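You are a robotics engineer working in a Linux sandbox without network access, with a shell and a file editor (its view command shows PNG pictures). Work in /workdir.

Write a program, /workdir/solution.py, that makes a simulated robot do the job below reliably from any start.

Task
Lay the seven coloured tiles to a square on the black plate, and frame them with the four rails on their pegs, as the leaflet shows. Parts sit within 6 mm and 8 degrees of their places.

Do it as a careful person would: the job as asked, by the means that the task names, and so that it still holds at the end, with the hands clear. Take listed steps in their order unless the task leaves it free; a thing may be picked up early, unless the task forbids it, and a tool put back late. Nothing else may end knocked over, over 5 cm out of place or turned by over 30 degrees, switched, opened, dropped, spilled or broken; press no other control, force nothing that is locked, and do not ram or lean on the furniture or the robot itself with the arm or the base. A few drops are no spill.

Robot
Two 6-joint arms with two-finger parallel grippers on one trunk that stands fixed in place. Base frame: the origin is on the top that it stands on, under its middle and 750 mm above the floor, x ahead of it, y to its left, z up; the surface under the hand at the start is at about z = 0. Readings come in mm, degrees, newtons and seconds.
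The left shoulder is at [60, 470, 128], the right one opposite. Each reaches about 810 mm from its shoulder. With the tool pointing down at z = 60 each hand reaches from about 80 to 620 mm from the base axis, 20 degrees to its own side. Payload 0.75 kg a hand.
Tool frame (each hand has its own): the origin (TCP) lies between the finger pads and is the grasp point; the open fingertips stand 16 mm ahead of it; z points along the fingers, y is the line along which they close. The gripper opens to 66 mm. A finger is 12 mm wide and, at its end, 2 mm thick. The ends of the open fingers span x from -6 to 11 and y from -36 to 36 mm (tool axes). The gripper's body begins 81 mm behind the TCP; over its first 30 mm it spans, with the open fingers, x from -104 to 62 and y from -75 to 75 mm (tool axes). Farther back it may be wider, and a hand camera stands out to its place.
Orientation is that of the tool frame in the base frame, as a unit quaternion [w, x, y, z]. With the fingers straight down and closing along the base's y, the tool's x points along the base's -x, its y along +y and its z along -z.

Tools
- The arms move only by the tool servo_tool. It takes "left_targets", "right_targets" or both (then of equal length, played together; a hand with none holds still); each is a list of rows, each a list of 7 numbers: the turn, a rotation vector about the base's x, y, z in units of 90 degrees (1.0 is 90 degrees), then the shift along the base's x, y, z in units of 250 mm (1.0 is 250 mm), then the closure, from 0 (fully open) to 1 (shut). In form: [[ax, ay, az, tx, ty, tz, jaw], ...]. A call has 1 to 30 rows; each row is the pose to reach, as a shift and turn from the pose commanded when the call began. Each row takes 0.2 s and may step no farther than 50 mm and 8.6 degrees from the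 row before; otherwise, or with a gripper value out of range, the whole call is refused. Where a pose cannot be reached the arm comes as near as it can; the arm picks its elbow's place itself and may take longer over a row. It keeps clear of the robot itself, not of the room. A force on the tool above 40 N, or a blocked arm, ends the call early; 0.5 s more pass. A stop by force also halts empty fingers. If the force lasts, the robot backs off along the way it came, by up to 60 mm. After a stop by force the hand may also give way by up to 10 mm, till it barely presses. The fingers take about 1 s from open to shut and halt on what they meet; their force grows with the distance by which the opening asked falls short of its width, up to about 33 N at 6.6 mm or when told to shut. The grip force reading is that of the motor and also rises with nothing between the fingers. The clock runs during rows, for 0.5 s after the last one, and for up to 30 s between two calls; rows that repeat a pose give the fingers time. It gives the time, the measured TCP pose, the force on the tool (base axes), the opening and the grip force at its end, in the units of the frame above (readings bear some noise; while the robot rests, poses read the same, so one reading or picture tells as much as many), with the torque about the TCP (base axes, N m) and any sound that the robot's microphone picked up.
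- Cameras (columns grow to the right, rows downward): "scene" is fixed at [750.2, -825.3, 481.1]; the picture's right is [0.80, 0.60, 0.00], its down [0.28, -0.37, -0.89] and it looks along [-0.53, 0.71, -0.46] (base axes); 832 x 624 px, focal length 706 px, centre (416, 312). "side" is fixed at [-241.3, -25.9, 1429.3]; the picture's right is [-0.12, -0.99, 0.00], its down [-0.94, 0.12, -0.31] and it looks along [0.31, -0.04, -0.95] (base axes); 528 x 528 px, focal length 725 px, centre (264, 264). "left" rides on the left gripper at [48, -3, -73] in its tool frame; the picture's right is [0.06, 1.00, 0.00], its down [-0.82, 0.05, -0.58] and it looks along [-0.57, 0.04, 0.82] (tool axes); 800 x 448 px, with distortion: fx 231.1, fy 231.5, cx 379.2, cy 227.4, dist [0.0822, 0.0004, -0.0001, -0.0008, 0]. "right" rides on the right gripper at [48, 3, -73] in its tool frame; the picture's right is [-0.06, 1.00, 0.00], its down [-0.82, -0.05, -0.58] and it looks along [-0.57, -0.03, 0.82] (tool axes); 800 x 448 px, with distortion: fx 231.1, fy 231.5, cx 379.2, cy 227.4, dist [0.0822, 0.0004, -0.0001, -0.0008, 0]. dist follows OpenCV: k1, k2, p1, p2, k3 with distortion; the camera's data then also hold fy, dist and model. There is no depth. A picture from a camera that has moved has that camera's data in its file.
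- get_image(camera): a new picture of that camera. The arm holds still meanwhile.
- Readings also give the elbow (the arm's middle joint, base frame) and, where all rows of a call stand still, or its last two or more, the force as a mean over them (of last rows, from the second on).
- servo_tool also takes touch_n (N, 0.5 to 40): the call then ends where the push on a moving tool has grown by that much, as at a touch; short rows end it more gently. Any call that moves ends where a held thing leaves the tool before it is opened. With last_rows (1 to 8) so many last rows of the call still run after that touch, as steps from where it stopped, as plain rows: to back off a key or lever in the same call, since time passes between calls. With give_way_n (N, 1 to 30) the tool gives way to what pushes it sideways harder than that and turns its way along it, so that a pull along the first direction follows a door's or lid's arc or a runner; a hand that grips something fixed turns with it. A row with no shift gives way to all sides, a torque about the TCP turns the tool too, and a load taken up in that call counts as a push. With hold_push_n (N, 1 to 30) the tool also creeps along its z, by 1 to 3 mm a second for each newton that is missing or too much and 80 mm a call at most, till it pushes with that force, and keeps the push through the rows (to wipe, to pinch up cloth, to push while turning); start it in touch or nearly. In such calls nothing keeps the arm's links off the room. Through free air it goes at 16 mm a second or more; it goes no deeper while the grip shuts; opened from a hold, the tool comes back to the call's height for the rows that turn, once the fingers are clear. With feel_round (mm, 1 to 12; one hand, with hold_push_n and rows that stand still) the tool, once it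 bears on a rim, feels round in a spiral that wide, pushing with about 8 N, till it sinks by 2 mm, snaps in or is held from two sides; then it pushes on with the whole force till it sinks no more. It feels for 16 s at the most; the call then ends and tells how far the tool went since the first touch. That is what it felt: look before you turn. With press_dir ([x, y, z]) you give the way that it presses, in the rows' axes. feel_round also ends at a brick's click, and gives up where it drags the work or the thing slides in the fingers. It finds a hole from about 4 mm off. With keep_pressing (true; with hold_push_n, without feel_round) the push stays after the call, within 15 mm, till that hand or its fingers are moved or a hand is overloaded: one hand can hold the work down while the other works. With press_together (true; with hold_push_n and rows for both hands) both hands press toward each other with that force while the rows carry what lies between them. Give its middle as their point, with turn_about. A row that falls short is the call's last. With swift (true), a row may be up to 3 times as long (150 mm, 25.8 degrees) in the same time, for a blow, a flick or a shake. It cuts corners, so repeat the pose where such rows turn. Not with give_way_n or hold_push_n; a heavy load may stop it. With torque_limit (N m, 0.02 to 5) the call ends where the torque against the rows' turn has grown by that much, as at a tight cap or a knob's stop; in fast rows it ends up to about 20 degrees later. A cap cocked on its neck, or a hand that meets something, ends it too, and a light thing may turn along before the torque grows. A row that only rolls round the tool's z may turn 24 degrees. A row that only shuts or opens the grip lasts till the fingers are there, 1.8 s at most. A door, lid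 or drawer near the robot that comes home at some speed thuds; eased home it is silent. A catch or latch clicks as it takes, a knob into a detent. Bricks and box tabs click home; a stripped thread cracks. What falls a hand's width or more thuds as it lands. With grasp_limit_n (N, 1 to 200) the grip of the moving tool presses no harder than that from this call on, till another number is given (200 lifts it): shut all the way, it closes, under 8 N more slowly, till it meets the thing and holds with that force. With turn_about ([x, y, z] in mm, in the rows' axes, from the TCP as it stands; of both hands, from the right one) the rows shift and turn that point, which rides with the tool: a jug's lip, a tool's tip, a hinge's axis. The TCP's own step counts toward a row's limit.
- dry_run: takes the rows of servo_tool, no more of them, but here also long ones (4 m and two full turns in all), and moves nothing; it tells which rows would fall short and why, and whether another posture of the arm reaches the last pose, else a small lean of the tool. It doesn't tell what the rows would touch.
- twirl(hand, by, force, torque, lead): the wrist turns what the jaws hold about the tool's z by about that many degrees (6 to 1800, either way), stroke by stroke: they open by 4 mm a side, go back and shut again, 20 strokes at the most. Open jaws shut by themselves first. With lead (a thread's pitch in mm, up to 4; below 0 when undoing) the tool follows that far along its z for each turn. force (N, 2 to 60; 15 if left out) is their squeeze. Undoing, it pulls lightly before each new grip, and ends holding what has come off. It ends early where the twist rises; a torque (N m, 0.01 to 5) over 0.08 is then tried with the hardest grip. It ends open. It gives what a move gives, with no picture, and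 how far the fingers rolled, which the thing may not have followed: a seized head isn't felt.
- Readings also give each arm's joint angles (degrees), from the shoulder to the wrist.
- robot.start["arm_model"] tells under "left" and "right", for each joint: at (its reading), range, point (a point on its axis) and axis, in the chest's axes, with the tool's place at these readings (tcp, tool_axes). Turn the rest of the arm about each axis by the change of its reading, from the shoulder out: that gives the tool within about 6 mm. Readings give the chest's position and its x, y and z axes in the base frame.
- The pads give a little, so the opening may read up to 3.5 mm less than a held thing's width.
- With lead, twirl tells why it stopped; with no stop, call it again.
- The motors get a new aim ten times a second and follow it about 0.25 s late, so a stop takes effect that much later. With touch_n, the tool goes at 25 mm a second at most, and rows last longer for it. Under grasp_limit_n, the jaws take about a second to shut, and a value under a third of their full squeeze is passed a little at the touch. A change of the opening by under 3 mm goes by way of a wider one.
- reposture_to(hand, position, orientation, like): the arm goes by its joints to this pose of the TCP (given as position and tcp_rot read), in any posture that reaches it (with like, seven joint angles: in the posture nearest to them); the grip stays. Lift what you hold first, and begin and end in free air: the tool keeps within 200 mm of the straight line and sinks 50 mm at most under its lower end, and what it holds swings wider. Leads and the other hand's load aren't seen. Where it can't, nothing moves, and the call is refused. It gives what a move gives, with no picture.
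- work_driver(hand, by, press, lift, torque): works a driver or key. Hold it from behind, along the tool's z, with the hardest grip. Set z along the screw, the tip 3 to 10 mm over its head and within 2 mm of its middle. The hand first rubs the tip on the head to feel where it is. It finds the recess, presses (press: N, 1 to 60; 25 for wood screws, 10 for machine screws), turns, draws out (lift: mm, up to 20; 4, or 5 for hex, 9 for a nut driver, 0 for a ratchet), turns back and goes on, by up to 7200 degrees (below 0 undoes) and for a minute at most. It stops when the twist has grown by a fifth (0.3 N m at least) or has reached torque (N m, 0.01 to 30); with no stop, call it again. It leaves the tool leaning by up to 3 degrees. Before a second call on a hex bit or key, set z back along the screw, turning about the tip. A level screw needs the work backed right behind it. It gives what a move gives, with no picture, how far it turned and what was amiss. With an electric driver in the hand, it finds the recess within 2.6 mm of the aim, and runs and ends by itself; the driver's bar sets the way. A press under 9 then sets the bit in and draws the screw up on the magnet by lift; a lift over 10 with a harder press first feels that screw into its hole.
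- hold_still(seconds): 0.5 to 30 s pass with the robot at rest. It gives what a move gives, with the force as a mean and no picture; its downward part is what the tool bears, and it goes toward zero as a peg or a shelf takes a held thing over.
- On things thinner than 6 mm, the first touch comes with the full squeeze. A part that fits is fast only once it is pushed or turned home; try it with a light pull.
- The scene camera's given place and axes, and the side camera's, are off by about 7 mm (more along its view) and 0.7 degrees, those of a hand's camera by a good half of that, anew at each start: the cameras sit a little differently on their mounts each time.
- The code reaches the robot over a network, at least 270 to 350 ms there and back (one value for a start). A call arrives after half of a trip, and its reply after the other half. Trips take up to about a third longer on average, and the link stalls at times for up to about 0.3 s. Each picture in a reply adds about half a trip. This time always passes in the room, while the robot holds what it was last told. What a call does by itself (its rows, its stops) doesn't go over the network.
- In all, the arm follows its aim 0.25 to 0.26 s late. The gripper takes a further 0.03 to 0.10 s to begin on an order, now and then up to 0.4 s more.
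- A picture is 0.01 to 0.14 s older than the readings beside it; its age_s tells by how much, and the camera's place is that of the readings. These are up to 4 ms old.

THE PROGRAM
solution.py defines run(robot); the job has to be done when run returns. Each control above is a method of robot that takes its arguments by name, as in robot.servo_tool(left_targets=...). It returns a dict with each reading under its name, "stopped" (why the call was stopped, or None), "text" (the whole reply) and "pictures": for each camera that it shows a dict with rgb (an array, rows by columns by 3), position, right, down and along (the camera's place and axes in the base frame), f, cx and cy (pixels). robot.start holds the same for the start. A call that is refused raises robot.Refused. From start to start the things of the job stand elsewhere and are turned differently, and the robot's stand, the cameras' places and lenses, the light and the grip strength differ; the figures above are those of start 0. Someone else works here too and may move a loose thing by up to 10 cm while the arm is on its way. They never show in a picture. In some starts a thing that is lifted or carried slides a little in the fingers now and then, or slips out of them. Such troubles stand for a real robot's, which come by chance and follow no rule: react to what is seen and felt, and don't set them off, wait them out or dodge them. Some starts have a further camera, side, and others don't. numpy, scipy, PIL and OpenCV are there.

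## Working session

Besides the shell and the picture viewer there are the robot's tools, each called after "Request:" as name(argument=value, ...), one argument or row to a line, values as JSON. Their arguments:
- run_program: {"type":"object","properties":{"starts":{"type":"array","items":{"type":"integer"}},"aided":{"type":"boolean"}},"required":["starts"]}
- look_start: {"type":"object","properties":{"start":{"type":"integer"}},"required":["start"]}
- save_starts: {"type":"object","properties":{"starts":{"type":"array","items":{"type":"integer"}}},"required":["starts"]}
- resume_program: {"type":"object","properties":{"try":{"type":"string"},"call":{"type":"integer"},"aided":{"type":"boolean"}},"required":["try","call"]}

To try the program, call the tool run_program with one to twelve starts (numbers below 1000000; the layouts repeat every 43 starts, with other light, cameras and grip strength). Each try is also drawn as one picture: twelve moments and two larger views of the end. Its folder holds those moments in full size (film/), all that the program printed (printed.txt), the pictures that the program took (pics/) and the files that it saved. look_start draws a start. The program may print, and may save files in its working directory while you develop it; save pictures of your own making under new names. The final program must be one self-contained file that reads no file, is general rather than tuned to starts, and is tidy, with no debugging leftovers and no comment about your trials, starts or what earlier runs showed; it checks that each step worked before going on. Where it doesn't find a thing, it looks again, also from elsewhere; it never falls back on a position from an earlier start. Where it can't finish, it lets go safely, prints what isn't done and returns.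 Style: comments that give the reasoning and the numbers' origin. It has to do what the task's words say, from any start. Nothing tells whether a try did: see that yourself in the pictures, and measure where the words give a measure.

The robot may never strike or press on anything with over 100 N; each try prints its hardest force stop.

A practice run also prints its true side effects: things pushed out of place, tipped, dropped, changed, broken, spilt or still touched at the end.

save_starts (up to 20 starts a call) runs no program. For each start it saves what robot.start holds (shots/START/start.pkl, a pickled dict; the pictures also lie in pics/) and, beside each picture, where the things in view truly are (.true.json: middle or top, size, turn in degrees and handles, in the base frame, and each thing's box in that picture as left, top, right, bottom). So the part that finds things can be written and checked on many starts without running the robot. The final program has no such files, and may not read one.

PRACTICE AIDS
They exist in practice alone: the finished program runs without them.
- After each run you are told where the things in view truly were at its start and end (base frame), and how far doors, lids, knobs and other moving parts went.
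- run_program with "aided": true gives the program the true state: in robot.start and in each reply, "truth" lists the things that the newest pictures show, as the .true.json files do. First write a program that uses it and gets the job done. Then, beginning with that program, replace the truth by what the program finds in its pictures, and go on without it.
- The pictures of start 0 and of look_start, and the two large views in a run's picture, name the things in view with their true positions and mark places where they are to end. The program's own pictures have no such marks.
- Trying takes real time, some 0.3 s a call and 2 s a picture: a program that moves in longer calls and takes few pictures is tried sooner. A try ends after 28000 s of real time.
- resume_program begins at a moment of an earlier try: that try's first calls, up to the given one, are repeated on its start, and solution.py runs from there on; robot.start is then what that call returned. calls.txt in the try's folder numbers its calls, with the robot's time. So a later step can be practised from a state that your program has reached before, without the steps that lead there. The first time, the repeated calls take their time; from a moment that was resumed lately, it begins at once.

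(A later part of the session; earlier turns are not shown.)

```bash
cd /workdir && cat src/p1_geometry.py src/p2_camera.py src/p3_arm.py
```

```text
"""Lay the tangram on its plate and frame it, in the leaflet's order.

Units are mm and radians; a pose is a 4 x 4 matrix. The arms are soft and their
readings are off by degrees, so the program first calibrates each arm and its
hand camera against the fingers and the plate. It then measures every part from
close by, sets it down near its place and slides it home with the fingertips.
"""
from itertools import islice, product

import cv2
import numpy as np
from scipy.optimize import least_squares
from scipy.spatial.transform import Rotation

DEG = np.pi / 180
inv, norm = np.linalg.inv, np.linalg.norm


class Trouble(Exception):
    """A step did not work out; the caller may look again and repeat it."""


# ------------------------------------------------------------------ geometry

def pose(rotation=np.eye(3), position=(0, 0, 0)):
    T = np.eye(4)
    T[:3, :3], T[:3, 3] = rotation, position
    return T


def turn(vector):
    return cv2.Rodrigues(np.asarray(vector, float))[0]


def turn_of(R):
    """Rotation vector of R, exact also for tiny angles."""
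    v = np.array([R[2, 1] - R[1, 2], R[0, 2] - R[2, 0], R[1, 0] - R[0, 1]]) / 2
    angle = np.arctan2(norm(v), (np.trace(R) - 1) / 2)
    return v / np.sinc(angle / np.pi) if angle < 3 else cv2.Rodrigues(np.array(R))[0].ravel()


def rot_x(a):
    return turn((a, 0, 0))


def rot_y(a):
    c, s = np.cos(a), np.sin(a)
    return np.array([[c, 0, s], [0, 1, 0], [-s, 0, c]])


def rot_z(a):
    c, s = np.cos(a), np.sin(a)
    return np.array([[c, -s, 0], [s, c, 0], [0, 0, 1]])


def twist(six):
    return pose(turn(six[3:]), six[:3])


def twist_of(T):
    return np.r_[T[:3, 3], turn_of(T[:3, :3])]


def flat(x, y, yaw=0.0, z=0.0):
    return pose(rot_z(yaw), (x, y, z))


def moved(T, shift):
    return pose(T[:3, :3], T[:3, 3] + shift)


def raised(T, dz):
    return moved(T, (0, 0, dz))


def apply(T, points):
    return np.asarray(points) @ T[:3, :3].T + T[:3, 3]


def at_height(points, z):
    points = np.asarray(points, float)
    return np.c_[points, np.full(len(points), z)]


def wrap(angle, period=2 * np.pi):
    return (angle + period / 2) % period - period / 2


def unit(v):
    return v / (norm(v, axis=-1, keepdims=True) + 1e-12)


def yaw_of(T):
    return np.arctan2(T[1, 0] - T[0, 1], T[0, 0] + T[1, 1])


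def tilt_of(T):
    return np.arccos(min(1.0, abs(T[2, 2])))


def level(T):
    return flat(T[0, 3], T[1, 3], yaw_of(T), T[2, 3])


def box(x0, x1, y0, y1):
    return np.array([[x0, y0], [x1, y0], [x1, y1], [x0, y1]], float)


def normals(polygon):
    """Outward normals of a convex, anticlockwise polygon; side i starts at corner i."""
    sides = np.roll(polygon, -1, axis=0) - polygon
    return unit(np.c_[sides[:, 1], -sides[:, 0]])


def outside(points, polygon):
    """How far each point lies beyond the polygon's sides (below 0: inside)."""
    n = normals(polygon)
    return (points[..., :2] @ n.T - np.sum(polygon * n, axis=1)).max(axis=-1)


def gap_between(a, b, shifts=np.zeros(2)):
    """Gap between two convex polygons (below 0: overlap), for each shift of the first."""
    n = np.vstack([-normals(a), normals(b)])
    return ((a @ n.T).min(axis=0) - (b @ n.T).max(axis=0) + shifts @ n.T).max(axis=-1)


def hull(points):
    return cv2.convexHull(np.float32(points[:, :2]))[:, 0].astype(float)


def ring(radius, count):
    return radius * np.array([rot_z(a)[:2, 0] for a in np.arange(count) * 2 * np.pi / count])


class Body:
    """A convex prism that stands on z = 0 of its frame; T is its pose, None while unknown."""

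    def __init__(self, outline, height, T=None):
        self.outline, self.height, self.T = outline, height, T
        n = normals(outline)
        self.normals = np.vstack([at_height(n, 0), (0, 0, 1), (0, 0, -1)])
        self.offsets = np.r_[np.sum(outline * n, axis=1), height, 0]
        self.corners = np.vstack([at_height(outline, 0), at_height(outline, height)])

    def beyond(self, points):
        """How far points lie beyond each face."""
        return apply(inv(self.T), points) @ self.normals.T - self.offsets

    def hides(self, eye, points):
        """Whether the body, grown sideways by a millimetre, lies between the eye and each point."""
        start, end = (self.beyond(p) - (self.normals[:, 2] == 0) for p in (eye, points))
        t = start / np.where(abs(start - end) < 1e-9, 1e-9, start - end)
        enter = np.where(start > end, t, 0).max(axis=-1).clip(0)
        leave = np.where(start <= end, t, 1).min(axis=-1)
        return (enter < leave) & ((1 - enter) * norm(points - eye, axis=-1) > 2)

    @property
    def footprint(self):
        return hull(apply(self.T, self.corners))

    @property
    def top(self):
        return apply(self.T, self.corners)[:, 2].max()

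    @property
    def middle(self):
        return apply(self.T, (0, 0, self.height / 2))


DOWN = pose(rot_y(np.pi))


def hand_pose(position, yaw, pitch=0.0, roll=0.0):
    """Fingers down, the camera looking toward yaw; pitch leans them that way too."""
    return pose(rot_z(yaw) @ rot_y(np.pi - pitch) @ rot_x(roll), position)


# ---------------------------------------------------------------- kinematics
# Link sizes and joint ranges are those of robot.start["arm_model"].

UPPER_ARM = np.array([59.55, 0.0, 300.0])
FOREARM, WRIST_TO_TCP, TCP_TO_TIP = 300.0, 199.7, 16.0
JOINT_LOW = np.array([-170, -100, 24, -170, 8, -168]) * DEG     # elbow: 13 deg short of straight
JOINT_HIGH = np.array([170, 67, 172, 170, 123, 168]) * DEG


def forward(shoulder, q):
    R = rot_z(q[0]) @ rot_y(q[1])
    p = shoulder + R @ UPPER_ARM
    R = R @ rot_y(q[2])
    p = p + R[:, 2] * FOREARM
    R = R @ rot_z(q[3]) @ rot_y(q[4]) @ rot_z(q[5])
    return pose(R, p + R[:, 2] * WRIST_TO_TCP)


def inverse(shoulder, T):
    """Elbow-up joint angles for a TCP pose; out of reach, the arm comes out straight."""
    w = T[:3, 3] - T[:3, 2] * WRIST_TO_TCP - shoulder
    upper, crank = norm(UPPER_ARM), np.arctan2(UPPER_ARM[0], UPPER_ARM[2])
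    bend = np.arccos(np.clip((w @ w - upper ** 2 - FOREARM ** 2) / (2 * upper * FOREARM), -1, 1))
    lean = np.arctan2(norm(w[:2]), w[2]) - np.arctan2(FOREARM * np.sin(bend), upper + FOREARM * np.cos(bend))
    waist = np.arctan2(w[1], w[0])
    M = (rot_z(waist) @ rot_y(lean + bend)).T @ T[:3, :3]
    return np.array([waist, lean - crank, bend + crank, np.arctan2(M[1, 2], M[0, 2]),
                     np.arccos(np.clip(M[2, 2], -1, 1)), np.arctan2(M[2, 1], -M[2, 0])])


# ------------------------------------------------------------------ pictures
# The hand frame used throughout has the tool's axes, with its origin midway between
# the two fingertips' ends. Finger outline (x, y beyond the pad, z), measured in it:

TIP_HALF = 5.0
FINGER_EDGES = np.array([[[5.0, 1.6, 0], [12.0, 17.5, -35.6]],      # outer edge, camera side
                         [[5.0, 0, 0], [-5.0, 0, 0]],               # the tip's end
                         [[-5.0, 0, 0], [-25.1, 5.6, -55.6]]])      # inner edge, far side
TABLE_COLOUR = np.array([196.0, 167.0, 91.0])       # as a camera of average colour cast shows it


def finger_edges(gap, side):
    return (FINGER_EDGES + (0, gap / 2, 0)) * (1, side, 1)


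def tool_camera(side):
    """The hand camera in the TCP's frame, as the robot reckons it."""
    along = unit(np.array([-0.5744, 0.0345 * side, 0.8179]))
    right = np.array([0.0604 * side, 0.9982, 0.0])
    right = unit(right - along * (right @ along))
    return pose(np.c_[right, np.cross(along, right), along], (47.5, -2.8 * side, -72.6))


class Shot:
    """A hand camera's picture, freed of distortion, with the arm's state at that moment."""

    def __init__(self, arm, picture, q):
        self.arm, self.q, self.gap = arm, q, arm.gap
        # The given centre counts from the picture's corner, OpenCV from the first pixel's middle.
        self.f, self.centre = picture["f"], np.array([picture["cx"], picture["cy"]]) - 0.5
        K = np.array([[self.f, 0, self.centre[0]], [0, self.f, self.centre[1]], [0, 0, 1]])
        lens = K.copy()
        lens[1, 1] = picture.get("fy", self.f)
        height, width = picture["rgb"].shape[:2]
        u, v = cv2.initUndistortRectifyMap(lens, np.array(picture.get("dist", np.zeros(5)), float),
                                           None, K, (width, height), cv2.CV_32FC1)
        self.rgb = cv2.remap(np.ascontiguousarray(picture["rgb"][..., :3], np.uint8), u, v, cv2.INTER_CUBIC)
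        self.lit = ((u > 2) & (u < width - 3) & (v > 2) & (v < height - 3)).astype(np.uint8)
        # Exposure changes from picture to picture; the yellow table, where it shows, is the yardstick.
        sample = np.float32(self.rgb[::5, ::5])
        hue, saturation, value = cv2.split(cv2.cvtColor(sample, cv2.COLOR_RGB2HSV))
        table = sample[(abs(hue - 44) < 11) & (abs(saturation - 0.53) < 0.18) & (value > 80)]
        self.table = np.median(table, axis=0) if len(table) > 300 else 1.15 * TABLE_COLOUR
        self.light = self.table[1] * TABLE_COLOUR[0] / TABLE_COLOUR[1]
        self.update()

    def update(self):
        """Take the camera's place and the fingers' shadow from the arm's present calibration."""
        self.hand = self.arm.hand_at(self.q)
        self.camera = self.hand @ self.arm.mount
        hidden = np.zeros_like(self.lit)
        for side in (-1, 1):
            e = self.pixels(apply(inv(self.arm.mount), finger_edges(self.gap, side)))
            # Past the measured edges the finger is taken as wide as the picture and as long.
            low = e[2, 0] + 6 * (e[2, 1] - e[2, 0])
            far = self.centre[0] + side * 2000
            outline = [e[0, 1], e[0, 0], e[1, 0], e[1, 1], low, (far, low[1]), (far, e[0, 1, 1])]
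            cv2.fillPoly(hidden, [np.int32(outline)], 1)
        self.clear = self.lit & (1 - cv2.dilate(hidden, np.ones((7, 7), np.uint8)))

    def pixels(self, points):
        """Project points that are given in the camera's frame."""
        depth = points[..., 2:]
        return np.where(depth > 5, self.f * points[..., :2] / np.maximum(depth, 5) + self.centre, -999)

    def project(self, points):
        return self.pixels(apply(inv(self.camera), points))

    def colours(self, uv):
        uv = uv.astype(np.float32)
        return cv2.remap(self.rgb.astype(np.float32), uv, None, cv2.INTER_LINEAR)

    def sees(self, uv):
        u, v = np.rint(uv[..., 0]).astype(int), np.rint(uv[..., 1]).astype(int)
        height, width = self.clear.shape
        return (self.clear[v.clip(0, height - 1), u.clip(0, width - 1)] > 0) & \
            (u >= 0) & (u < width) & (v >= 0) & (v < height)

    def shows(self, points, bodies):
        """Which points are in the picture, with no finger and none of these bodies in front of them."""
        seen = self.sees(self.project(points))
        for body in bodies:
            if body.T is not None and seen.any() and norm(body.T[:2, 3] - points[:, :2].mean(axis=0)) < 300:
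                seen &= ~body.hides(self.camera[:3, 3], points)
        return seen

    def planes(self, uv, n):
        """Normals of the planes through the lens and the image lines (point uv, normal n)."""
        return np.c_[n, -np.sum(n * (uv - self.centre), axis=1) / self.f]

    def trace(self, T, points, along, outward, reach, judge, masked=True):
        """Look for a body's edge across each of its points; T is the body in the camera's frame.

        judge(inner, outer) rates the colours on both sides of a candidate. Returns the
        indices of the points that found an edge, their planes, and how many were in view.
        """
        uv = self.pixels(apply(T, points))
        step = self.pixels(apply(T, points + 0.1 * along)) - uv
        n = unit(np.c_[step[:, 1], -step[:, 0]])
        n *= np.sign(np.sum(n * (self.pixels(apply(T, points + 0.1 * outward)) - uv), axis=1))[:, None]
        index = np.flatnonzero(self.sees(uv) if masked else uv[:, 0] > 0)
        if not len(index):
            return index, np.zeros((0, 3)), 0
        uv, n = uv[index], n[index]
        s = np.arange(-reach - 3, reach + 3.1, 0.5)
        ray = uv[:, None] + s[:, None] * n[:, None]
        sideways = np.c_[n[:, 1], -n[:, 0]][:, None]
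        profile = self.colours(np.vstack([ray - sideways, ray, ray + sideways]))
        profile = profile.reshape(3, len(uv), -1, 3).mean(axis=0)
        slope = norm(profile[:, 7:-3] - profile[:, 3:-7], axis=2)
        rating = judge(profile[:, :-10], profile[:, 10:])
        s, rows = s[5:-5], np.arange(len(uv))
        peak = (slope >= np.roll(slope, 1, axis=1)) & (slope >= np.roll(slope, -1, axis=1)) & (slope > 8)
        score = (np.sqrt(slope) * rating * peak / (1 + (s / (1.5 * reach)) ** 2))[:, 1:-1]
        best = score.argmax(axis=1) + 1
        a, b, c = (slope[rows, best + k] for k in (-1, 0, 1))
        found = uv + (s[best] + 0.25 * (a - c) / np.minimum(a - 2 * b + c, -1e-6))[:, None] * n
        good = (score.max(axis=1) > 0) & (rating[rows, best] > 0.3)
        if masked:
            good &= self.sees(found)
        return index[good], self.planes(found[good], n[good]), len(index)


def ramp(value, low, high):
    return np.clip((value - low) / (high - low), 0, 1)


def fit_pose(T, sightings, prior, doubt, scale):
    """Move the body pose T until its points lie in the planes in which they were seen.

    A sighting is (shot, camera pose, body points, planes, weights). doubt is the prior's
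    covariance, in the body's axes; scale is the miss in pixels that halves a
    point's say. Returns the pose, its information matrix and the misses in pixels.
    """
    for _ in range(5):
        rows, misses, weights = [np.zeros((0, 6))], [np.zeros(0)], [np.zeros(0)]
        for shot, camera, points, planes, weight in sightings:
            M = inv(camera) @ T
            seen = apply(M, points)
            gain = shot.f / np.maximum(seen[:, 2], 5)
            miss = np.sum(planes * seen, axis=1) * gain
            n = (planes * gain[:, None] - np.outer(miss * gain / shot.f, (0, 0, 1))) @ M[:3, :3]
            rows.append(np.c_[n, np.cross(points, n)])
            misses.append(miss)
            weights.append(weight / (1 + (miss / scale) ** 2))
        J, miss, w = np.vstack(rows), np.concatenate(misses), np.concatenate(weights)
        information = J.T @ (J * w[:, None]) / scale ** 2
        pull = J.T @ (w * miss) / scale ** 2 + inv(doubt) @ twist_of(inv(prior) @ T)
        T = T @ twist(-np.linalg.solve(information + inv(doubt), pull))
    return T, information, miss


def spread(xy, z, tilt, yaw):
    """A pose's covariance, from standard deviations in mm and degrees."""
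    return np.diag([xy, xy, z, tilt * DEG, tilt * DEG, yaw * DEG]) ** 2


def find_mount(shots, nominal):
    """The camera's pose in the hand frame, from the outlines of the dark fingers."""
    def judge(inner, outer):
        return ramp(outer.max(axis=-1) - inner.max(axis=-1), 25, 60) * (np.ptp(inner, axis=-1) < 45)

    T = prior = inv(nominal)
    for reach, scale in ((24, 8), (14, 4), (7, 2), (3, 0.7), (2, 0.4)):
        sightings, wanted = [], 0
        for shot in shots:
            for side in (-1, 1):
                outwards = ((1, 0, 0), (0, -side, 0), (0, -side, 0))
                for (a, b), last, outward in zip(finger_edges(shot.gap, side), (0.5, 0.85, 0.7), outwards):
                    points = a + np.linspace(0.15, last, 10)[:, None] * (b - a)
                    index, planes, count = shot.trace(T, points, unit(b - a), np.array(outward), reach, judge, False)
                    sightings.append((shot, np.eye(4), points[index], planes, np.ones(len(index))))
                    wanted += count
        T, _, miss = fit_pose(T, sightings, prior, spread(4, 5, 0.35, 0.35), scale)
    if np.sum(abs(miss) < 1) < 0.4 * wanted:
        raise Trouble("the fingers are not where the hand camera should see them")
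    return inv(T)


# ---------------------------------------------------------------------- arms

OPEN = 66.0
# Friction lets a joint rest this far short of its command, with the wrist 500 mm out.
JOINT_PLAY = np.array([0.16, 1.0, 0.54, 0.24, 0.29, 0.22]) * DEG
STROKE = 35.0       # a descent this long, slowing down, ends within about 0.6 mm of where it last did



class Arm:
    """One arm, driven in terms of the true pose of its fingertips."""

    def __init__(self, robot, name):
        self.robot, self.name = robot, name
        self.side = 1 if name == "left" else -1
        self.shoulder = np.array([60.0, 470.0 * self.side, 128.0])
        self.mount = flat(-2.0, 0, 0, -TCP_TO_TIP - 1.5) @ tool_camera(self.side)
        self.tint = np.ones(3)          # the camera's colour cast
        self.errors = np.zeros(15)      # 6 joint zeros, 3 of the foot's place, 6 of the tip's pose
        self.bias = np.zeros(6)         # joint angles behind the camera's pose, less those read
        self.heading = np.zeros(6)      # each joint's last direction
        self.read(robot.start)
        self.command = forward(self.shoulder, self.q + self.lead(self.q))
        self.jaw = 1 - min(self.gap / OPEN, 1.0)

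    def read(self, reply):
        w, *xyz = reply[self.name + "_tcp_rot"]
        tcp = pose(Rotation.from_quat([*xyz, w]).as_matrix(), reply[self.name + "_position"])
        self.q = inverse(self.shoulder, tcp) + self.bias
        self.gap = reply[self.name + "_finger_gap"]
        self.force = np.array(reply[self.name + "_wrist_force"])

    def hand_at(self, q, errors=None):
        e = self.errors if errors is None else errors
        return forward(self.shoulder + e[6:9], q + e[:6]) @ flat(2.0, 0, 0, TCP_TO_TIP) @ twist(e[9:])

    @property
    def hand(self):
        return self.hand_at(self.q)

    def joints_for(self, T):
        e = self.errors
        return inverse(self.shoulder + e[6:9], T @ inv(flat(2.0, 0, 0, TCP_TO_TIP) @ twist(e[9:]))) - e[:6]

    def reaches(self, T):
        q = self.joints_for(T)
        return bool(np.all(q > JOINT_LOW) and np.all(q < JOINT_HIGH))

    def bearing(self, point):
        return np.arctan2(*(point[:2] - self.shoulder[:2])[::-1])

    def lead(self, q):
        """How far each joint's command has to be ahead: its sag under gravity and its friction."""
        lever = ((rot_y(q[1]) @ UPPER_ARM)[0] + FOREARM * np.sin(q[1] + q[2])) / 500
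        sag = np.array([0, -1.14 * lever, -0.27 * np.sin(q[1] + q[2]), 0, 0, 0]) * DEG
        return sag + self.heading * JOINT_PLAY * (1, max(1.2 * lever - 0.2, 0.3), 1, 1, 1, 1)

    def rows(self, poses):
        return [[*map(float, turn_of(T[:3, :3] @ self.command[:3, :3].T) / (90 * DEG)),
                 *map(float, (T[:3, 3] - self.command[:3, 3]) / 250), float(self.jaw)] for T in poses]

    def send(self, targets, **options):
        """Command TCP poses, cut into rows of a legal length. Returns why it stopped, if it did."""
        poses, last = [], self.command
        for T in targets:
            shift, swing = T[:3, 3] - last[:3, 3], turn_of(T[:3, :3] @ last[:3, :3].T)
            count = int(max(norm(shift) / 49, norm(swing) / (8.4 * DEG))) + 1
            poses += [pose(turn(swing * k) @ last[:3, :3], last[:3, 3] + shift * k)
                      for k in np.arange(1, count + 1) / count]
            last = T
        for i in range(0, len(poses), 20):      # 20 rows turn by less than 180 degrees
            reply = self.robot.servo_tool(**{self.name + "_targets": self.rows(poses[i:i + 20])}, **options)
            self.command = poses[i:i + 20][-1]
            self.read(reply)
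            if reply["stopped"]:
                self.heading = np.zeros(6)
                self.settle(1.0)
                return reply["stopped"]
        return None

    def settle(self, trust):
        """Rows count from a command that is never reported: infer it from where the arm rests."""
        inferred = forward(self.shoulder, self.q + self.lead(self.q))
        self.command = self.command @ twist(trust * twist_of(inv(self.command) @ inferred))

    def follow(self, path, trust=1.0, rest=False, **options):
        """Go through joint angles; trust says how much of the final miss is taken as lasting.

        While its command stays ahead, the arm creeps on by 1 to 3 mm, most of all when the
        jaws move. With rest, the command comes back to where the joints are free of strain.
        """
        targets, before = [], self.q
        for q in path:
            self.heading = np.clip(self.heading + (q - before) / (0.15 * DEG), -1, 1)
            aim = q + self.lead(q)
            aim[2] = max(aim[2], JOINT_LOW[2] - 5 * DEG)
            targets.append(forward(self.shoulder, aim))
            before = q
        if rest:
            self.heading = np.zeros(6)
            targets.append(forward(self.shoulder, before + self.lead(before)))
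        stopped = self.send(targets, **options)
        self.settle(trust)
        return stopped

    def line(self, A, B, step):
        """Poses along the straight line from A to B, turning the way that the wrist can."""
        def split(T):
            yaw, bearing = yaw_of(T @ DOWN), self.bearing(T[:3, 3])
            return np.r_[T[:3, 3], bearing + wrap(yaw - bearing), turn_of((rot_z(yaw) @ DOWN[:3, :3]).T @ T[:3, :3])]
        a, b = split(A), split(B)
        count = int(max(norm((b - a)[:3]) / step, norm((b - a)[3:]) / (7 * DEG))) + 1
        return [pose(rot_z(v[3]) @ DOWN[:3, :3] @ turn(v[4:]), v[:3]) for v in np.linspace(a, b, count + 1)[1:]]

    def go(self, *poses, step=35.0, **options):
        path = sum((self.line(A, B, step) for A, B in zip((self.hand,) + poses, poses)), [])
        return self.follow([self.joints_for(T) for T in path], **options)

    def rise(self, height):
        """Back out along the fingers, gently, since they may be close beside something; then straight up."""
        out = [self.hand @ flat(0, 0, 0, -d) for d in (3.5, 11)]
        up = [raised(out[1], k * max(height - 11, 0)) for k in (0.45, 1)]
        return self.follow([self.joints_for(T) for T in out + up], trust=0.5)

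    def relax(self):
        """Stay where the hand is, without pressing on whatever it touches."""
        self.follow([], trust=0.0, rest=True)

    def land(self, T, trust, slant=np.zeros(3)):
        """Come down on T, with every joint arriving from the same side each time. Returns the miss.

        slant is how far to the side the hand still is, for each millimetre of height.
        """
        q = self.joints_for(T)
        # Shoulder and elbow both have to move well, else one of them sticks.
        change = q - self.joints_for(raised(T, 5))
        share = np.clip(change[2] / change[1], 0.5, 2)
        back = (forward(self.shoulder, q - 0.01 * np.array([0, 1, share, 0, -1 - share, 0]))
                - forward(self.shoulder, q))[:3, 3]
        back = max((STROKE * (back / back[2] + k * slant) for k in (1, 1.4, 0.7)),
                   key=lambda back: min(*abs(q - self.joints_for(moved(T, back)))[1:3], 1.2 * DEG))
        down = [self.joints_for(moved(T, k * back)) for k in (1, 0.74, 0.5, 0.3, 0.15, 0.06, 0)]
        aside = np.array([1, 0, 0, 1.5, 0, 1.5]) * DEG
        hand = self.hand
        climb = T[2, 3] + STROKE - hand[2, 3]
        up = [self.joints_for(raised(hand, k * climb)) for k in ((0.2, 0.6, 1) if climb > 22 else ())]
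        stopped = self.follow(up + [down[0] - aside, down[0] - aside / 2] + down, trust, rest=True)
        if stopped:
            raise Trouble(f"the {self.name} hand was stopped on its way down: {stopped}")
        return self.hand[:3, 3] - T[:3, 3]

    def aim_gap(self, gap):
        """The opening to ask for in the rows to come."""
        self.jaw = float(np.clip(1 - gap / OPEN, 0, 1))

    def set_gap(self, gap):
        self.aim_gap(gap)
        self.send([self.command])

    def lengthen(self, length):
        """Take the fingertips as that much farther out; the camera stays where it is."""
        self.errors[11] += length
        self.mount = flat(0, 0, 0, -length) @ self.mount

    def would_reach(self, way, poses):
        """The robot's own word on whether, coming by that way, it reaches the poses without meeting itself."""
        rows = self.rows([forward(self.shoulder, self.joints_for(T)) for T in way + poses])
        text = self.robot.dry_run(**{self.name + "_targets": rows})["text"]
        short = text.partition("fall short")[2].partition("(")[0].replace(",", " ").split()
        return not any(word.isdigit() and int(word) > len(way) for word in short)

    def look(self):
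        picture = self.robot.get_image(camera=self.name)["pictures"][self.name]
        u, _, v = np.linalg.svd(np.array([picture["right"], picture["down"], picture["along"]]).T)
        q = inverse(self.shoulder, pose(u @ v, picture["position"]) @ inv(tool_camera(self.side)))
        # The picture's pose is steadier than the readings, and has a zero of its own.
        self.bias = self.bias + 0.4 * (q - self.q)
        self.q = q
        return Shot(self, picture, q)
```

```bash
cd /workdir && cat src/p4_plate.py src/p5_parts.py
```

```text
# ----------------------------------------------------------------- the plate
# Plate frame: origin under its middle, x away from the label, y to the left.

PLATE_HALF, PLATE_FOOT, PLATE_TOP = 100.0, 4.0, 14.0
PEG_RADIUS, PEG_TOP = 4.0, 22.0
PEGS = np.array([(rot_z(k * np.pi / 2) @ (73.4, t, 0))[:2] for k in range(4) for t in (54.1, -35.9)])
PEG_GLINT = 21.8        # height of the middle of a peg's bright, bevelled head


class Grid:
    """Square cells on a level plane; rows run along x, columns along y."""

    def __init__(self, x0, x1, y0, y1, cell):
        self.origin, self.cell = np.array([x0, y0], float), cell
        self.points = np.stack(np.meshgrid(np.arange(x0, x1, cell), np.arange(y0, y1, cell), indexing="ij"), -1)
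        self.shape = self.points.shape[:2]

    def view(self, shot, z):
        """The picture as it falls on the plane at height z, and where it shows that plane."""
        uv = shot.project(np.dstack([self.points, np.full(self.shape, z)]))
        return shot.colours(uv), shot.sees(uv)

    def mask(self, polygon):
        image = np.zeros(self.shape, np.uint8)
        corners = np.int32(np.rint((polygon - self.origin)[:, ::-1] / self.cell * 16))
        return cv2.fillConvexPoly(image, corners, 1, shift=4) > 0

    def match(self, evidence, polygon, rim, yaws):
        """Best (score, x, y, yaw) of a shape with evidence of +1 inside and -1 on a rim round it."""
        size = int((norm(polygon, axis=1).max() + 2 * rim) / self.cell) + 1
        offsets = np.stack(np.mgrid[-size:size + 1, -size:size + 1], -1) * self.cell
        best = (-np.inf, 0, 0, 0)
        for yaw in yaws:
            beyond = outside(offsets, polygon @ rot_z(yaw)[:2, :2].T)
            inner, border = beyond < 0, (beyond > 0.25 * rim) & (beyond < rim)
            kernel = np.float32(0.6 * inner / inner.sum() - 0.4 * border / border.sum())
            score = cv2.filter2D(np.float32(evidence), -1, kernel, borderType=cv2.BORDER_CONSTANT)
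            i = np.unravel_index(score.argmax(), self.shape)
            best = max(best, (score[i], *self.points[i], yaw))
        return best


def plate_like(rgb):
    """Dark and without hue; the rails' board is bluer and lighter."""
    top = rgb.max(axis=-1)
    return ramp(top, 165, 140) * ramp(np.ptp(rgb, axis=-1) / (top + 15), 0.3, 0.22)


def spot_plate(shots):
    """The plate's rough pose and how well it matches, from pictures of any part of it."""
    grid = Grid(80, 540, -300, 320, 5.0)
    votes, views = np.zeros(grid.shape), np.zeros(grid.shape)
    for shot in shots:
        rgb, seen = grid.view(shot, PLATE_TOP)
        votes += seen * (2 * plate_like(rgb) - 1)
        views += seen
    square = box(-PLATE_HALF, PLATE_HALF, -PLATE_HALF, PLATE_HALF)
    score, x, y, yaw = grid.match(votes / np.maximum(views, 1), square, 24, np.arange(-45, 45, 3) * DEG)
    return flat(x, y, yaw), score


def plate_edges(shot, T, reach, bodies, sides):
    """Sightings of the plate's outline against the lighter table, and how many there should be."""
    def judge(inner, outer):
        warmer = (outer - inner) @ (1.0, 0.5, -0.5)
        return ramp(warmer, 15, 50) * (np.ptp(inner, axis=-1) < 50)

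    M = inv(shot.camera) @ T
    eye, sightings, wanted = inv(M)[:3, 3], [], 0
    beside = [body.footprint for body in bodies if body.T is not None and body.middle[2] < PLATE_TOP]
    for k in sides:
        R = rot_z(k * np.pi / 2)
        t = np.arange(-94.0, 95, 4)
        t = t[abs(t) > (45 if k == 2 else -1)]          # the label lies along the near edge
        z = PLATE_FOOT if eye @ R[:, 0] > PLATE_HALF else PLATE_TOP
        points = np.c_[np.full(len(t), PLATE_HALF), t, np.full(len(t), z)] @ R.T
        points = points[shot.shows(apply(T, points), bodies)]
        for footprint in beside:        # the shade between the plate and a thing beside it is as dark as the plate
            points = points[outside(apply(T, points), footprint) > 15]
        index, planes, count = shot.trace(M, points, R[:, 1], R[:, 0], reach, judge)
        sightings.append((shot, shot.camera, points[index], planes, np.full(len(index), 0.3)))
        wanted += count
    return sightings, wanted


def plate_pegs(shot, T, reach, bodies):
    """Sightings of the pegs' heads: bright blobs of the expected size."""
    circle = at_height(ring(PEG_RADIUS, 12), 0)
    points, planes = [], []
    for peg in at_height(PEGS, PEG_GLINT):
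        rim = shot.project(apply(T, peg + circle))
        if not (shot.sees(rim).all() and shot.shows(apply(T, peg + 1.5 * circle[::3]), bodies).all()):
            continue
        middle = rim.mean(axis=0)
        half = int(abs(rim - middle).max() + reach)
        red = cv2.getRectSubPix(shot.rgb, (2 * half + 1, 2 * half + 1), tuple(middle))[..., 0].astype(np.float32)
        ground = np.percentile(red, 35)
        bright = red[red > ground + 30]
        if len(bright) < 5:
            continue
        fine = cv2.resize(red, None, fx=4, fy=4)
        _, _, stats, centres = cv2.connectedComponentsWithStats(
            np.uint8(fine > 0.6 * ground + 0.4 * np.percentile(bright, 40)))
        area = 16 * cv2.contourArea(np.float32(rim))
        for (x, y, w, h, size), centre in zip(stats[1:], centres[1:]):
            if 0.5 < size / area < 1.7 and min(x, y) > 0 and max(x + w, y + h) < len(fine):
                uv = shot.project(apply(T, peg)) + (centre + 0.5) / 4 - 0.5 - half
                points += [peg, peg]
                planes.append(shot.planes(np.array([uv, uv]), np.eye(2)))
                break
    return [(shot, shot.camera, np.array(points), np.vstack(planes), np.full(len(points), 2.0))] if points else []


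def fit_plate(shot, prior, doubt, reaches, bodies=(), doubted=None):
    """The plate's pose as this picture has it, that pose's information, and the sightings: good, wanted."""
    T = prior
    for reach in reaches:
        sightings, wanted = plate_edges(shot, T, reach, bodies, [k for k in range(4) if k != doubted or reach < 3])
        sightings += plate_pegs(shot, T, reach + 3, bodies) if reach < 7 else []
        T, information, miss = fit_pose(T, sightings, prior, doubt, max(0.6, reach / 4))
    return T, information, int(np.sum(abs(miss) < 1)), wanted


def firmness(fit):
    """How well a fit of the plate is borne out; a peg counts as much as 13 points of an edge."""
    return np.trace(fit[1][:2, :2])


def catch_plate(shot, prior, doubt, reaches):
    """A fit from a rough guess. A shadow may pass for one of the edges, so each is left out in turn."""
    return max((fit_plate(shot, prior, doubt, reaches, doubted=k) for k in (None, 0, 1, 2, 3)), key=firmness)


def calibrate(arms, views, plate):
    """Fit the arms' errors and the plate's pose to views of it: (shot, plate in camera, information)."""
    # One sigma of each error, as far as the task's text gives them; and of a single reading.
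    likely = np.r_[np.array([1.5, 0.5, 0.5, 3.5, 1.5, 3.5]) * DEG, 4, 4, 4, 2, 2, 2, [0.3 * DEG] * 3]
    jitter = spread(0.6, 0.6, 0.15, 0.15)
    roots = [np.linalg.cholesky(inv(inv(information + 1e-6 * np.eye(6)) + jitter)).T for _, _, information in views]

    def misses(x):
        errors = dict(zip(arms, x[3:].reshape(len(arms), -1) * likely))
        place = plate @ flat(x[0], x[1], x[2] * DEG)
        parts = [root @ twist_of(inv(shot.arm.hand_at(shot.q, errors[shot.arm]) @ shot.arm.mount @ seen) @ place)
                 for (shot, seen, _), root in zip(views, roots)]
        return np.concatenate(parts + [x[3:]])

    x = np.concatenate([np.zeros(3)] + [arm.errors / likely for arm in arms])
    x = least_squares(misses, x, loss="soft_l1", f_scale=2.0, max_nfev=20).x
    for arm, errors in zip(arms, x[3:].reshape(len(arms), -1) * likely):
        arm.errors = errors
    return plate @ flat(x[0], x[1], x[2] * DEG), norm(misses(x)[:6 * len(views)].reshape(-1, 6), axis=1)


# --------------------------------------------------------------------- parts

# Corners of the tiles in the leaflet's square of 128 mm, in the plate frame, in steps of 32 mm.
TILES = {"pink": [(2, 2), (0, 0), (2, -2)], "blue": [(2, -2), (0, 0), (-2, -2)],
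         "yellow": [(2, 2), (0, 2), (1, 1)], "orange": [(0, 0), (-1, 1), (-1, -1)],
         "red": [(-1, 1), (-2, 0), (-2, -2), (-1, -1)], "purple": [(0, 2), (-2, 2), (-2, 0)],
         "green": [(0, 2), (-1, 1), (0, 0), (1, 1)]}
TILE_HEIGHT, TILE_INSET = 5.0, 0.2          # a tile is cut that much under its place, on each side
RAIL_HALF, RAIL_HEIGHT = np.array([73.0, 9.0]), 12.0
HOLES, HOLE_RADIUS = np.array([[45.0, 0], [-45.0, 0]]), 4.5
# The rails' places in the leaflet's order: far, right, left, near.
RAIL_HOMES = [flat(0, 0, k * np.pi / 2) @ flat(73.4, 9.1, np.pi / 2, PLATE_TOP) for k in (0, 3, 1, 2)]
# Hue range, least saturation, and range of brightness over the table's, after white balance.
COLOURS = {"red": (-6, 13, 0.4, 0.6, 9), "orange": (19, 32, 0.3, 0.93, 9), "rail": (17, 32, 0.28, 0.2, 0.9),
           "table": (36, 50, 0.25, 0.45, 9), "yellow": (55, 72, 0.4, 0.7, 9), "green": (85, 120, 0.18, 0.7, 9),
           "blue": (150, 215, 0.1, 0.88, 9), "purple": (270, 310, 0.3, 0.55, 9), "pink": (316, 345, 0.35, 0.6, 9),
           "board": (160, 215, 0.1, 0.4, 0.9)}


def coloured(shot, rgb, name, slack=0.0):
    """How well colours of this picture suit the named thing, from 0 to 1; slack widens the ranges."""
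    hsv = cv2.cvtColor(np.float32(rgb / shot.arm.tint).reshape(1, -1, 3), cv2.COLOR_RGB2HSV).reshape(rgb.shape)
    first, last, saturation, dim, bright = COLOURS[name]
    off = abs(wrap(hsv[..., 0] - (first + last) / 2, 360)) - (last - first) / 2 - 12 * slack
    light = hsv[..., 2] / shot.light
    return ramp(off, 3, -1) * ramp(hsv[..., 1] / saturation + slack / 2, 0.7, 1.1) * \
        ramp(np.minimum(light - dim, bright - light) + 0.4 * slack, -0.06, 0.04)


def same(rgb, other, lenient=False):
    """How alike two colours are, from 0 to 1; lenient allows for shade."""
    light = (rgb.sum(axis=-1) + 10) / (other.sum(axis=-1) + 10)
    cast = norm(rgb / light[..., None] - other, axis=-1) / (norm(other, axis=-1) + 1)
    return ramp(abs(np.log(light)) - 0.5 * lenient, 0.4, 0.15) * ramp(cast - 0.06 * lenient, 0.14, 0.06)


class Part(Body):
    """A tile or rail. Its frame lies under its centre of area; folds is its number of like turns."""

    def __init__(self, name):
        self.name, self.is_rail = name, name == "rail"
        self.laid = False       # whether it has been brought to its place on the plate
        self.hint = None        # while it is missing: the likeliest place to look
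        self.folds = {"green": 4, "red": 2, "rail": 2}.get(name, 1)
        if self.is_rail:
            super().__init__(box(-1, 1, -1, 1) * RAIL_HALF, RAIL_HEIGHT)
            self.home = RAIL_HOMES[0]
        else:
            corners = 32.0 * np.array(TILES[name])
            n, before = normals(corners), np.roll(normals(corners), 1, axis=0)
            inward = (n + before) / (1 + np.sum(n * before, axis=1))[:, None]
            super().__init__(corners - corners.mean(axis=0) - TILE_INSET * inward, TILE_HEIGHT)
            self.home = flat(*corners.mean(axis=0), z=PLATE_TOP)
            # The corners are rounded, which matters where a tip comes near a peg.
            sides = unit(np.roll(self.outline, -1, axis=0) - self.outline)
            blunt = np.vstack([self.outline + 1.5 * sides, self.outline - 1.5 * np.roll(sides, 1, axis=0)])
            self.corners = np.vstack([at_height(blunt, 0), at_height(blunt, TILE_HEIGHT)])
        points, sides = [], []
        for i, (a, b) in enumerate(zip(self.outline, np.roll(self.outline, -1, axis=0))):
            length = norm(b - a)
            for t in np.linspace(3.5, length - 3.5, int(np.clip(length / 3.5, 3, 20))) / length:
                points.append(a + t * (b - a))
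                sides.append(i)
        self.samples, self.sample_sides = np.array(points), np.array(sides)

    def __str__(self):
        return "a rail" if self.is_rail else f"the {self.name} tile"

    def lose(self, near=None):
        self.hint = self.middle if near is None else near
        self.T, self.laid = None, False

    def alike(self, T):
        """All poses in which the part covers the same place."""
        return [T @ flat(0, 0, k * 2 * np.pi / self.folds) for k in range(self.folds)]

    def rolled(self, T, angle):
        middle = flat(0, 0, 0, self.height / 2)
        return T @ middle @ pose(rot_x(angle)) @ inv(middle)

    def resting(self, T, floor, roll):
        """The part level on a floor about where it is at T; a rail may be rolled about its length."""
        x, y, _ = apply(T, (0, 0, self.height / 2))
        T = self.rolled(flat(x, y, yaw_of(T)), roll)
        return raised(T, floor - apply(T, self.corners)[:, 2].min())


def part_sightings(shot, part, T, reach, bodies, lifted):
    """The edges of the part, and rims of its holes, that this picture shows; and how many it should.

    A lying tile's sides are in shade, so its top face stands out. A rail's or a lifted
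    tile's are nearly as bright as the top, and there the silhouette is the clear line.
    """
    M = inv(shot.camera) @ T
    eye = inv(M)[:3, 3]
    facing = part.normals @ eye - part.offsets > 0
    silhouette = lifted or part.is_rail

    def in_view(points):
        return shot.shows(apply(T, points), [body for body in bodies if body is not part])

    points, outward = [], []
    for face, z in ((-2, part.height), (-1, 0.0)):
        chosen = facing[part.sample_sides] != facing[face] if silhouette else np.full(len(part.samples), z > 0)
        points.append(at_height(part.samples[chosen], z))
        outward.append(part.normals[part.sample_sides[chosen]] + silhouette * part.normals[face])
    points, outward = np.vstack(points), np.vstack(outward)
    # Where something nearer to the camera comes close to an edge, its outline would pass for that edge.
    clear = in_view(points) & in_view(points + 2.5 * outward * (1, 1, 0) * np.sign((eye - points) * outward @ (1, 1, 0))[:, None])
    points, outward, wanted = points[clear], outward[clear], clear.sum()
    inner = at_height(np.vstack([0.3 * part.samples, 0.7 * part.samples]), part.height / (1 + (T[2, 2] < 0.9)))
    inner = inner[in_view(inner)]
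    if not wanted or len(inner) < 4:
        return [], wanted
    rgb = shot.colours(shot.pixels(apply(M, inner))[None])[0]
    rgb = rgb[coloured(shot, rgb, part.name, slack=float(reach < 7 or lifted)) > 0.5]
    if len(rgb) < 0.25 * len(inner):
        return [], wanted
    own = np.median(rgb, axis=0)

    def along(outward):
        return np.cross((0, 0, 1), outward)

    index, planes, _ = shot.trace(M, points, along(outward), outward, reach,
                                  lambda a, b: same(a, own, silhouette) * (1 - 0.65 * same(b, own)))
    sightings = [(shot, shot.camera, points[index], planes, np.full(len(index), 0.5))]
    if part.is_rail and reach < 7 and norm(eye) < 260 and abs(eye[2] - part.height / 2) > 0.35 * norm(eye):
        outward = np.tile(at_height(ring(1, 10), 0), (2, 1))
        points = at_height(np.repeat(HOLES, 10, axis=0), part.height * facing[-2]) + HOLE_RADIUS * outward
        clear = in_view(points)
        points, outward = points[clear], outward[clear]
        index, planes, count = shot.trace(M, points, along(outward), outward, min(reach, 4),
                                          lambda a, b: same(b, own, True) * (1 - same(a, b)))
        sightings.append((shot, shot.camera, points[index], planes, np.full(len(index), 1.0)))
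        wanted += count
    return sightings, wanted


def covers(shots, part, bodies):
    """Whether the part's colour is there, all over the face that it is taken to show."""
    points = apply(part.T, at_height(np.vstack([0.4 * part.samples, 0.8 * part.samples]), part.height))
    found = [coloured(shot, shot.colours(shot.project(points)[None])[0], part.name, slack=1.0)
             [shot.shows(points, [body for body in bodies if body is not part])] for shot in shots]
    return bool(found) and np.mean(np.concatenate(found + [[0]]) > 0.5) > 0.8


def fit_part(shots, part, prior, doubt, reaches, bodies=(), lifted=False):
    """The part's pose, the share of its visible outline that bears it out, and what doubt remains, in mm."""
    T = prior
    for reach in reaches:
        found = [part_sightings(shot, part, T, reach, bodies, lifted) for shot in shots]
        T, information, miss = fit_pose(T, sum((f[0] for f in found), []), prior, doubt, max(0.6, reach / 4))
    support = np.sum(abs(miss) < 1.0) / max(sum(f[1] for f in found), 15)
    variance = np.diag(inv(information + inv(doubt)))
    return T, support, np.sqrt(variance[0] + variance[1] + 30 ** 2 * variance[5])
```

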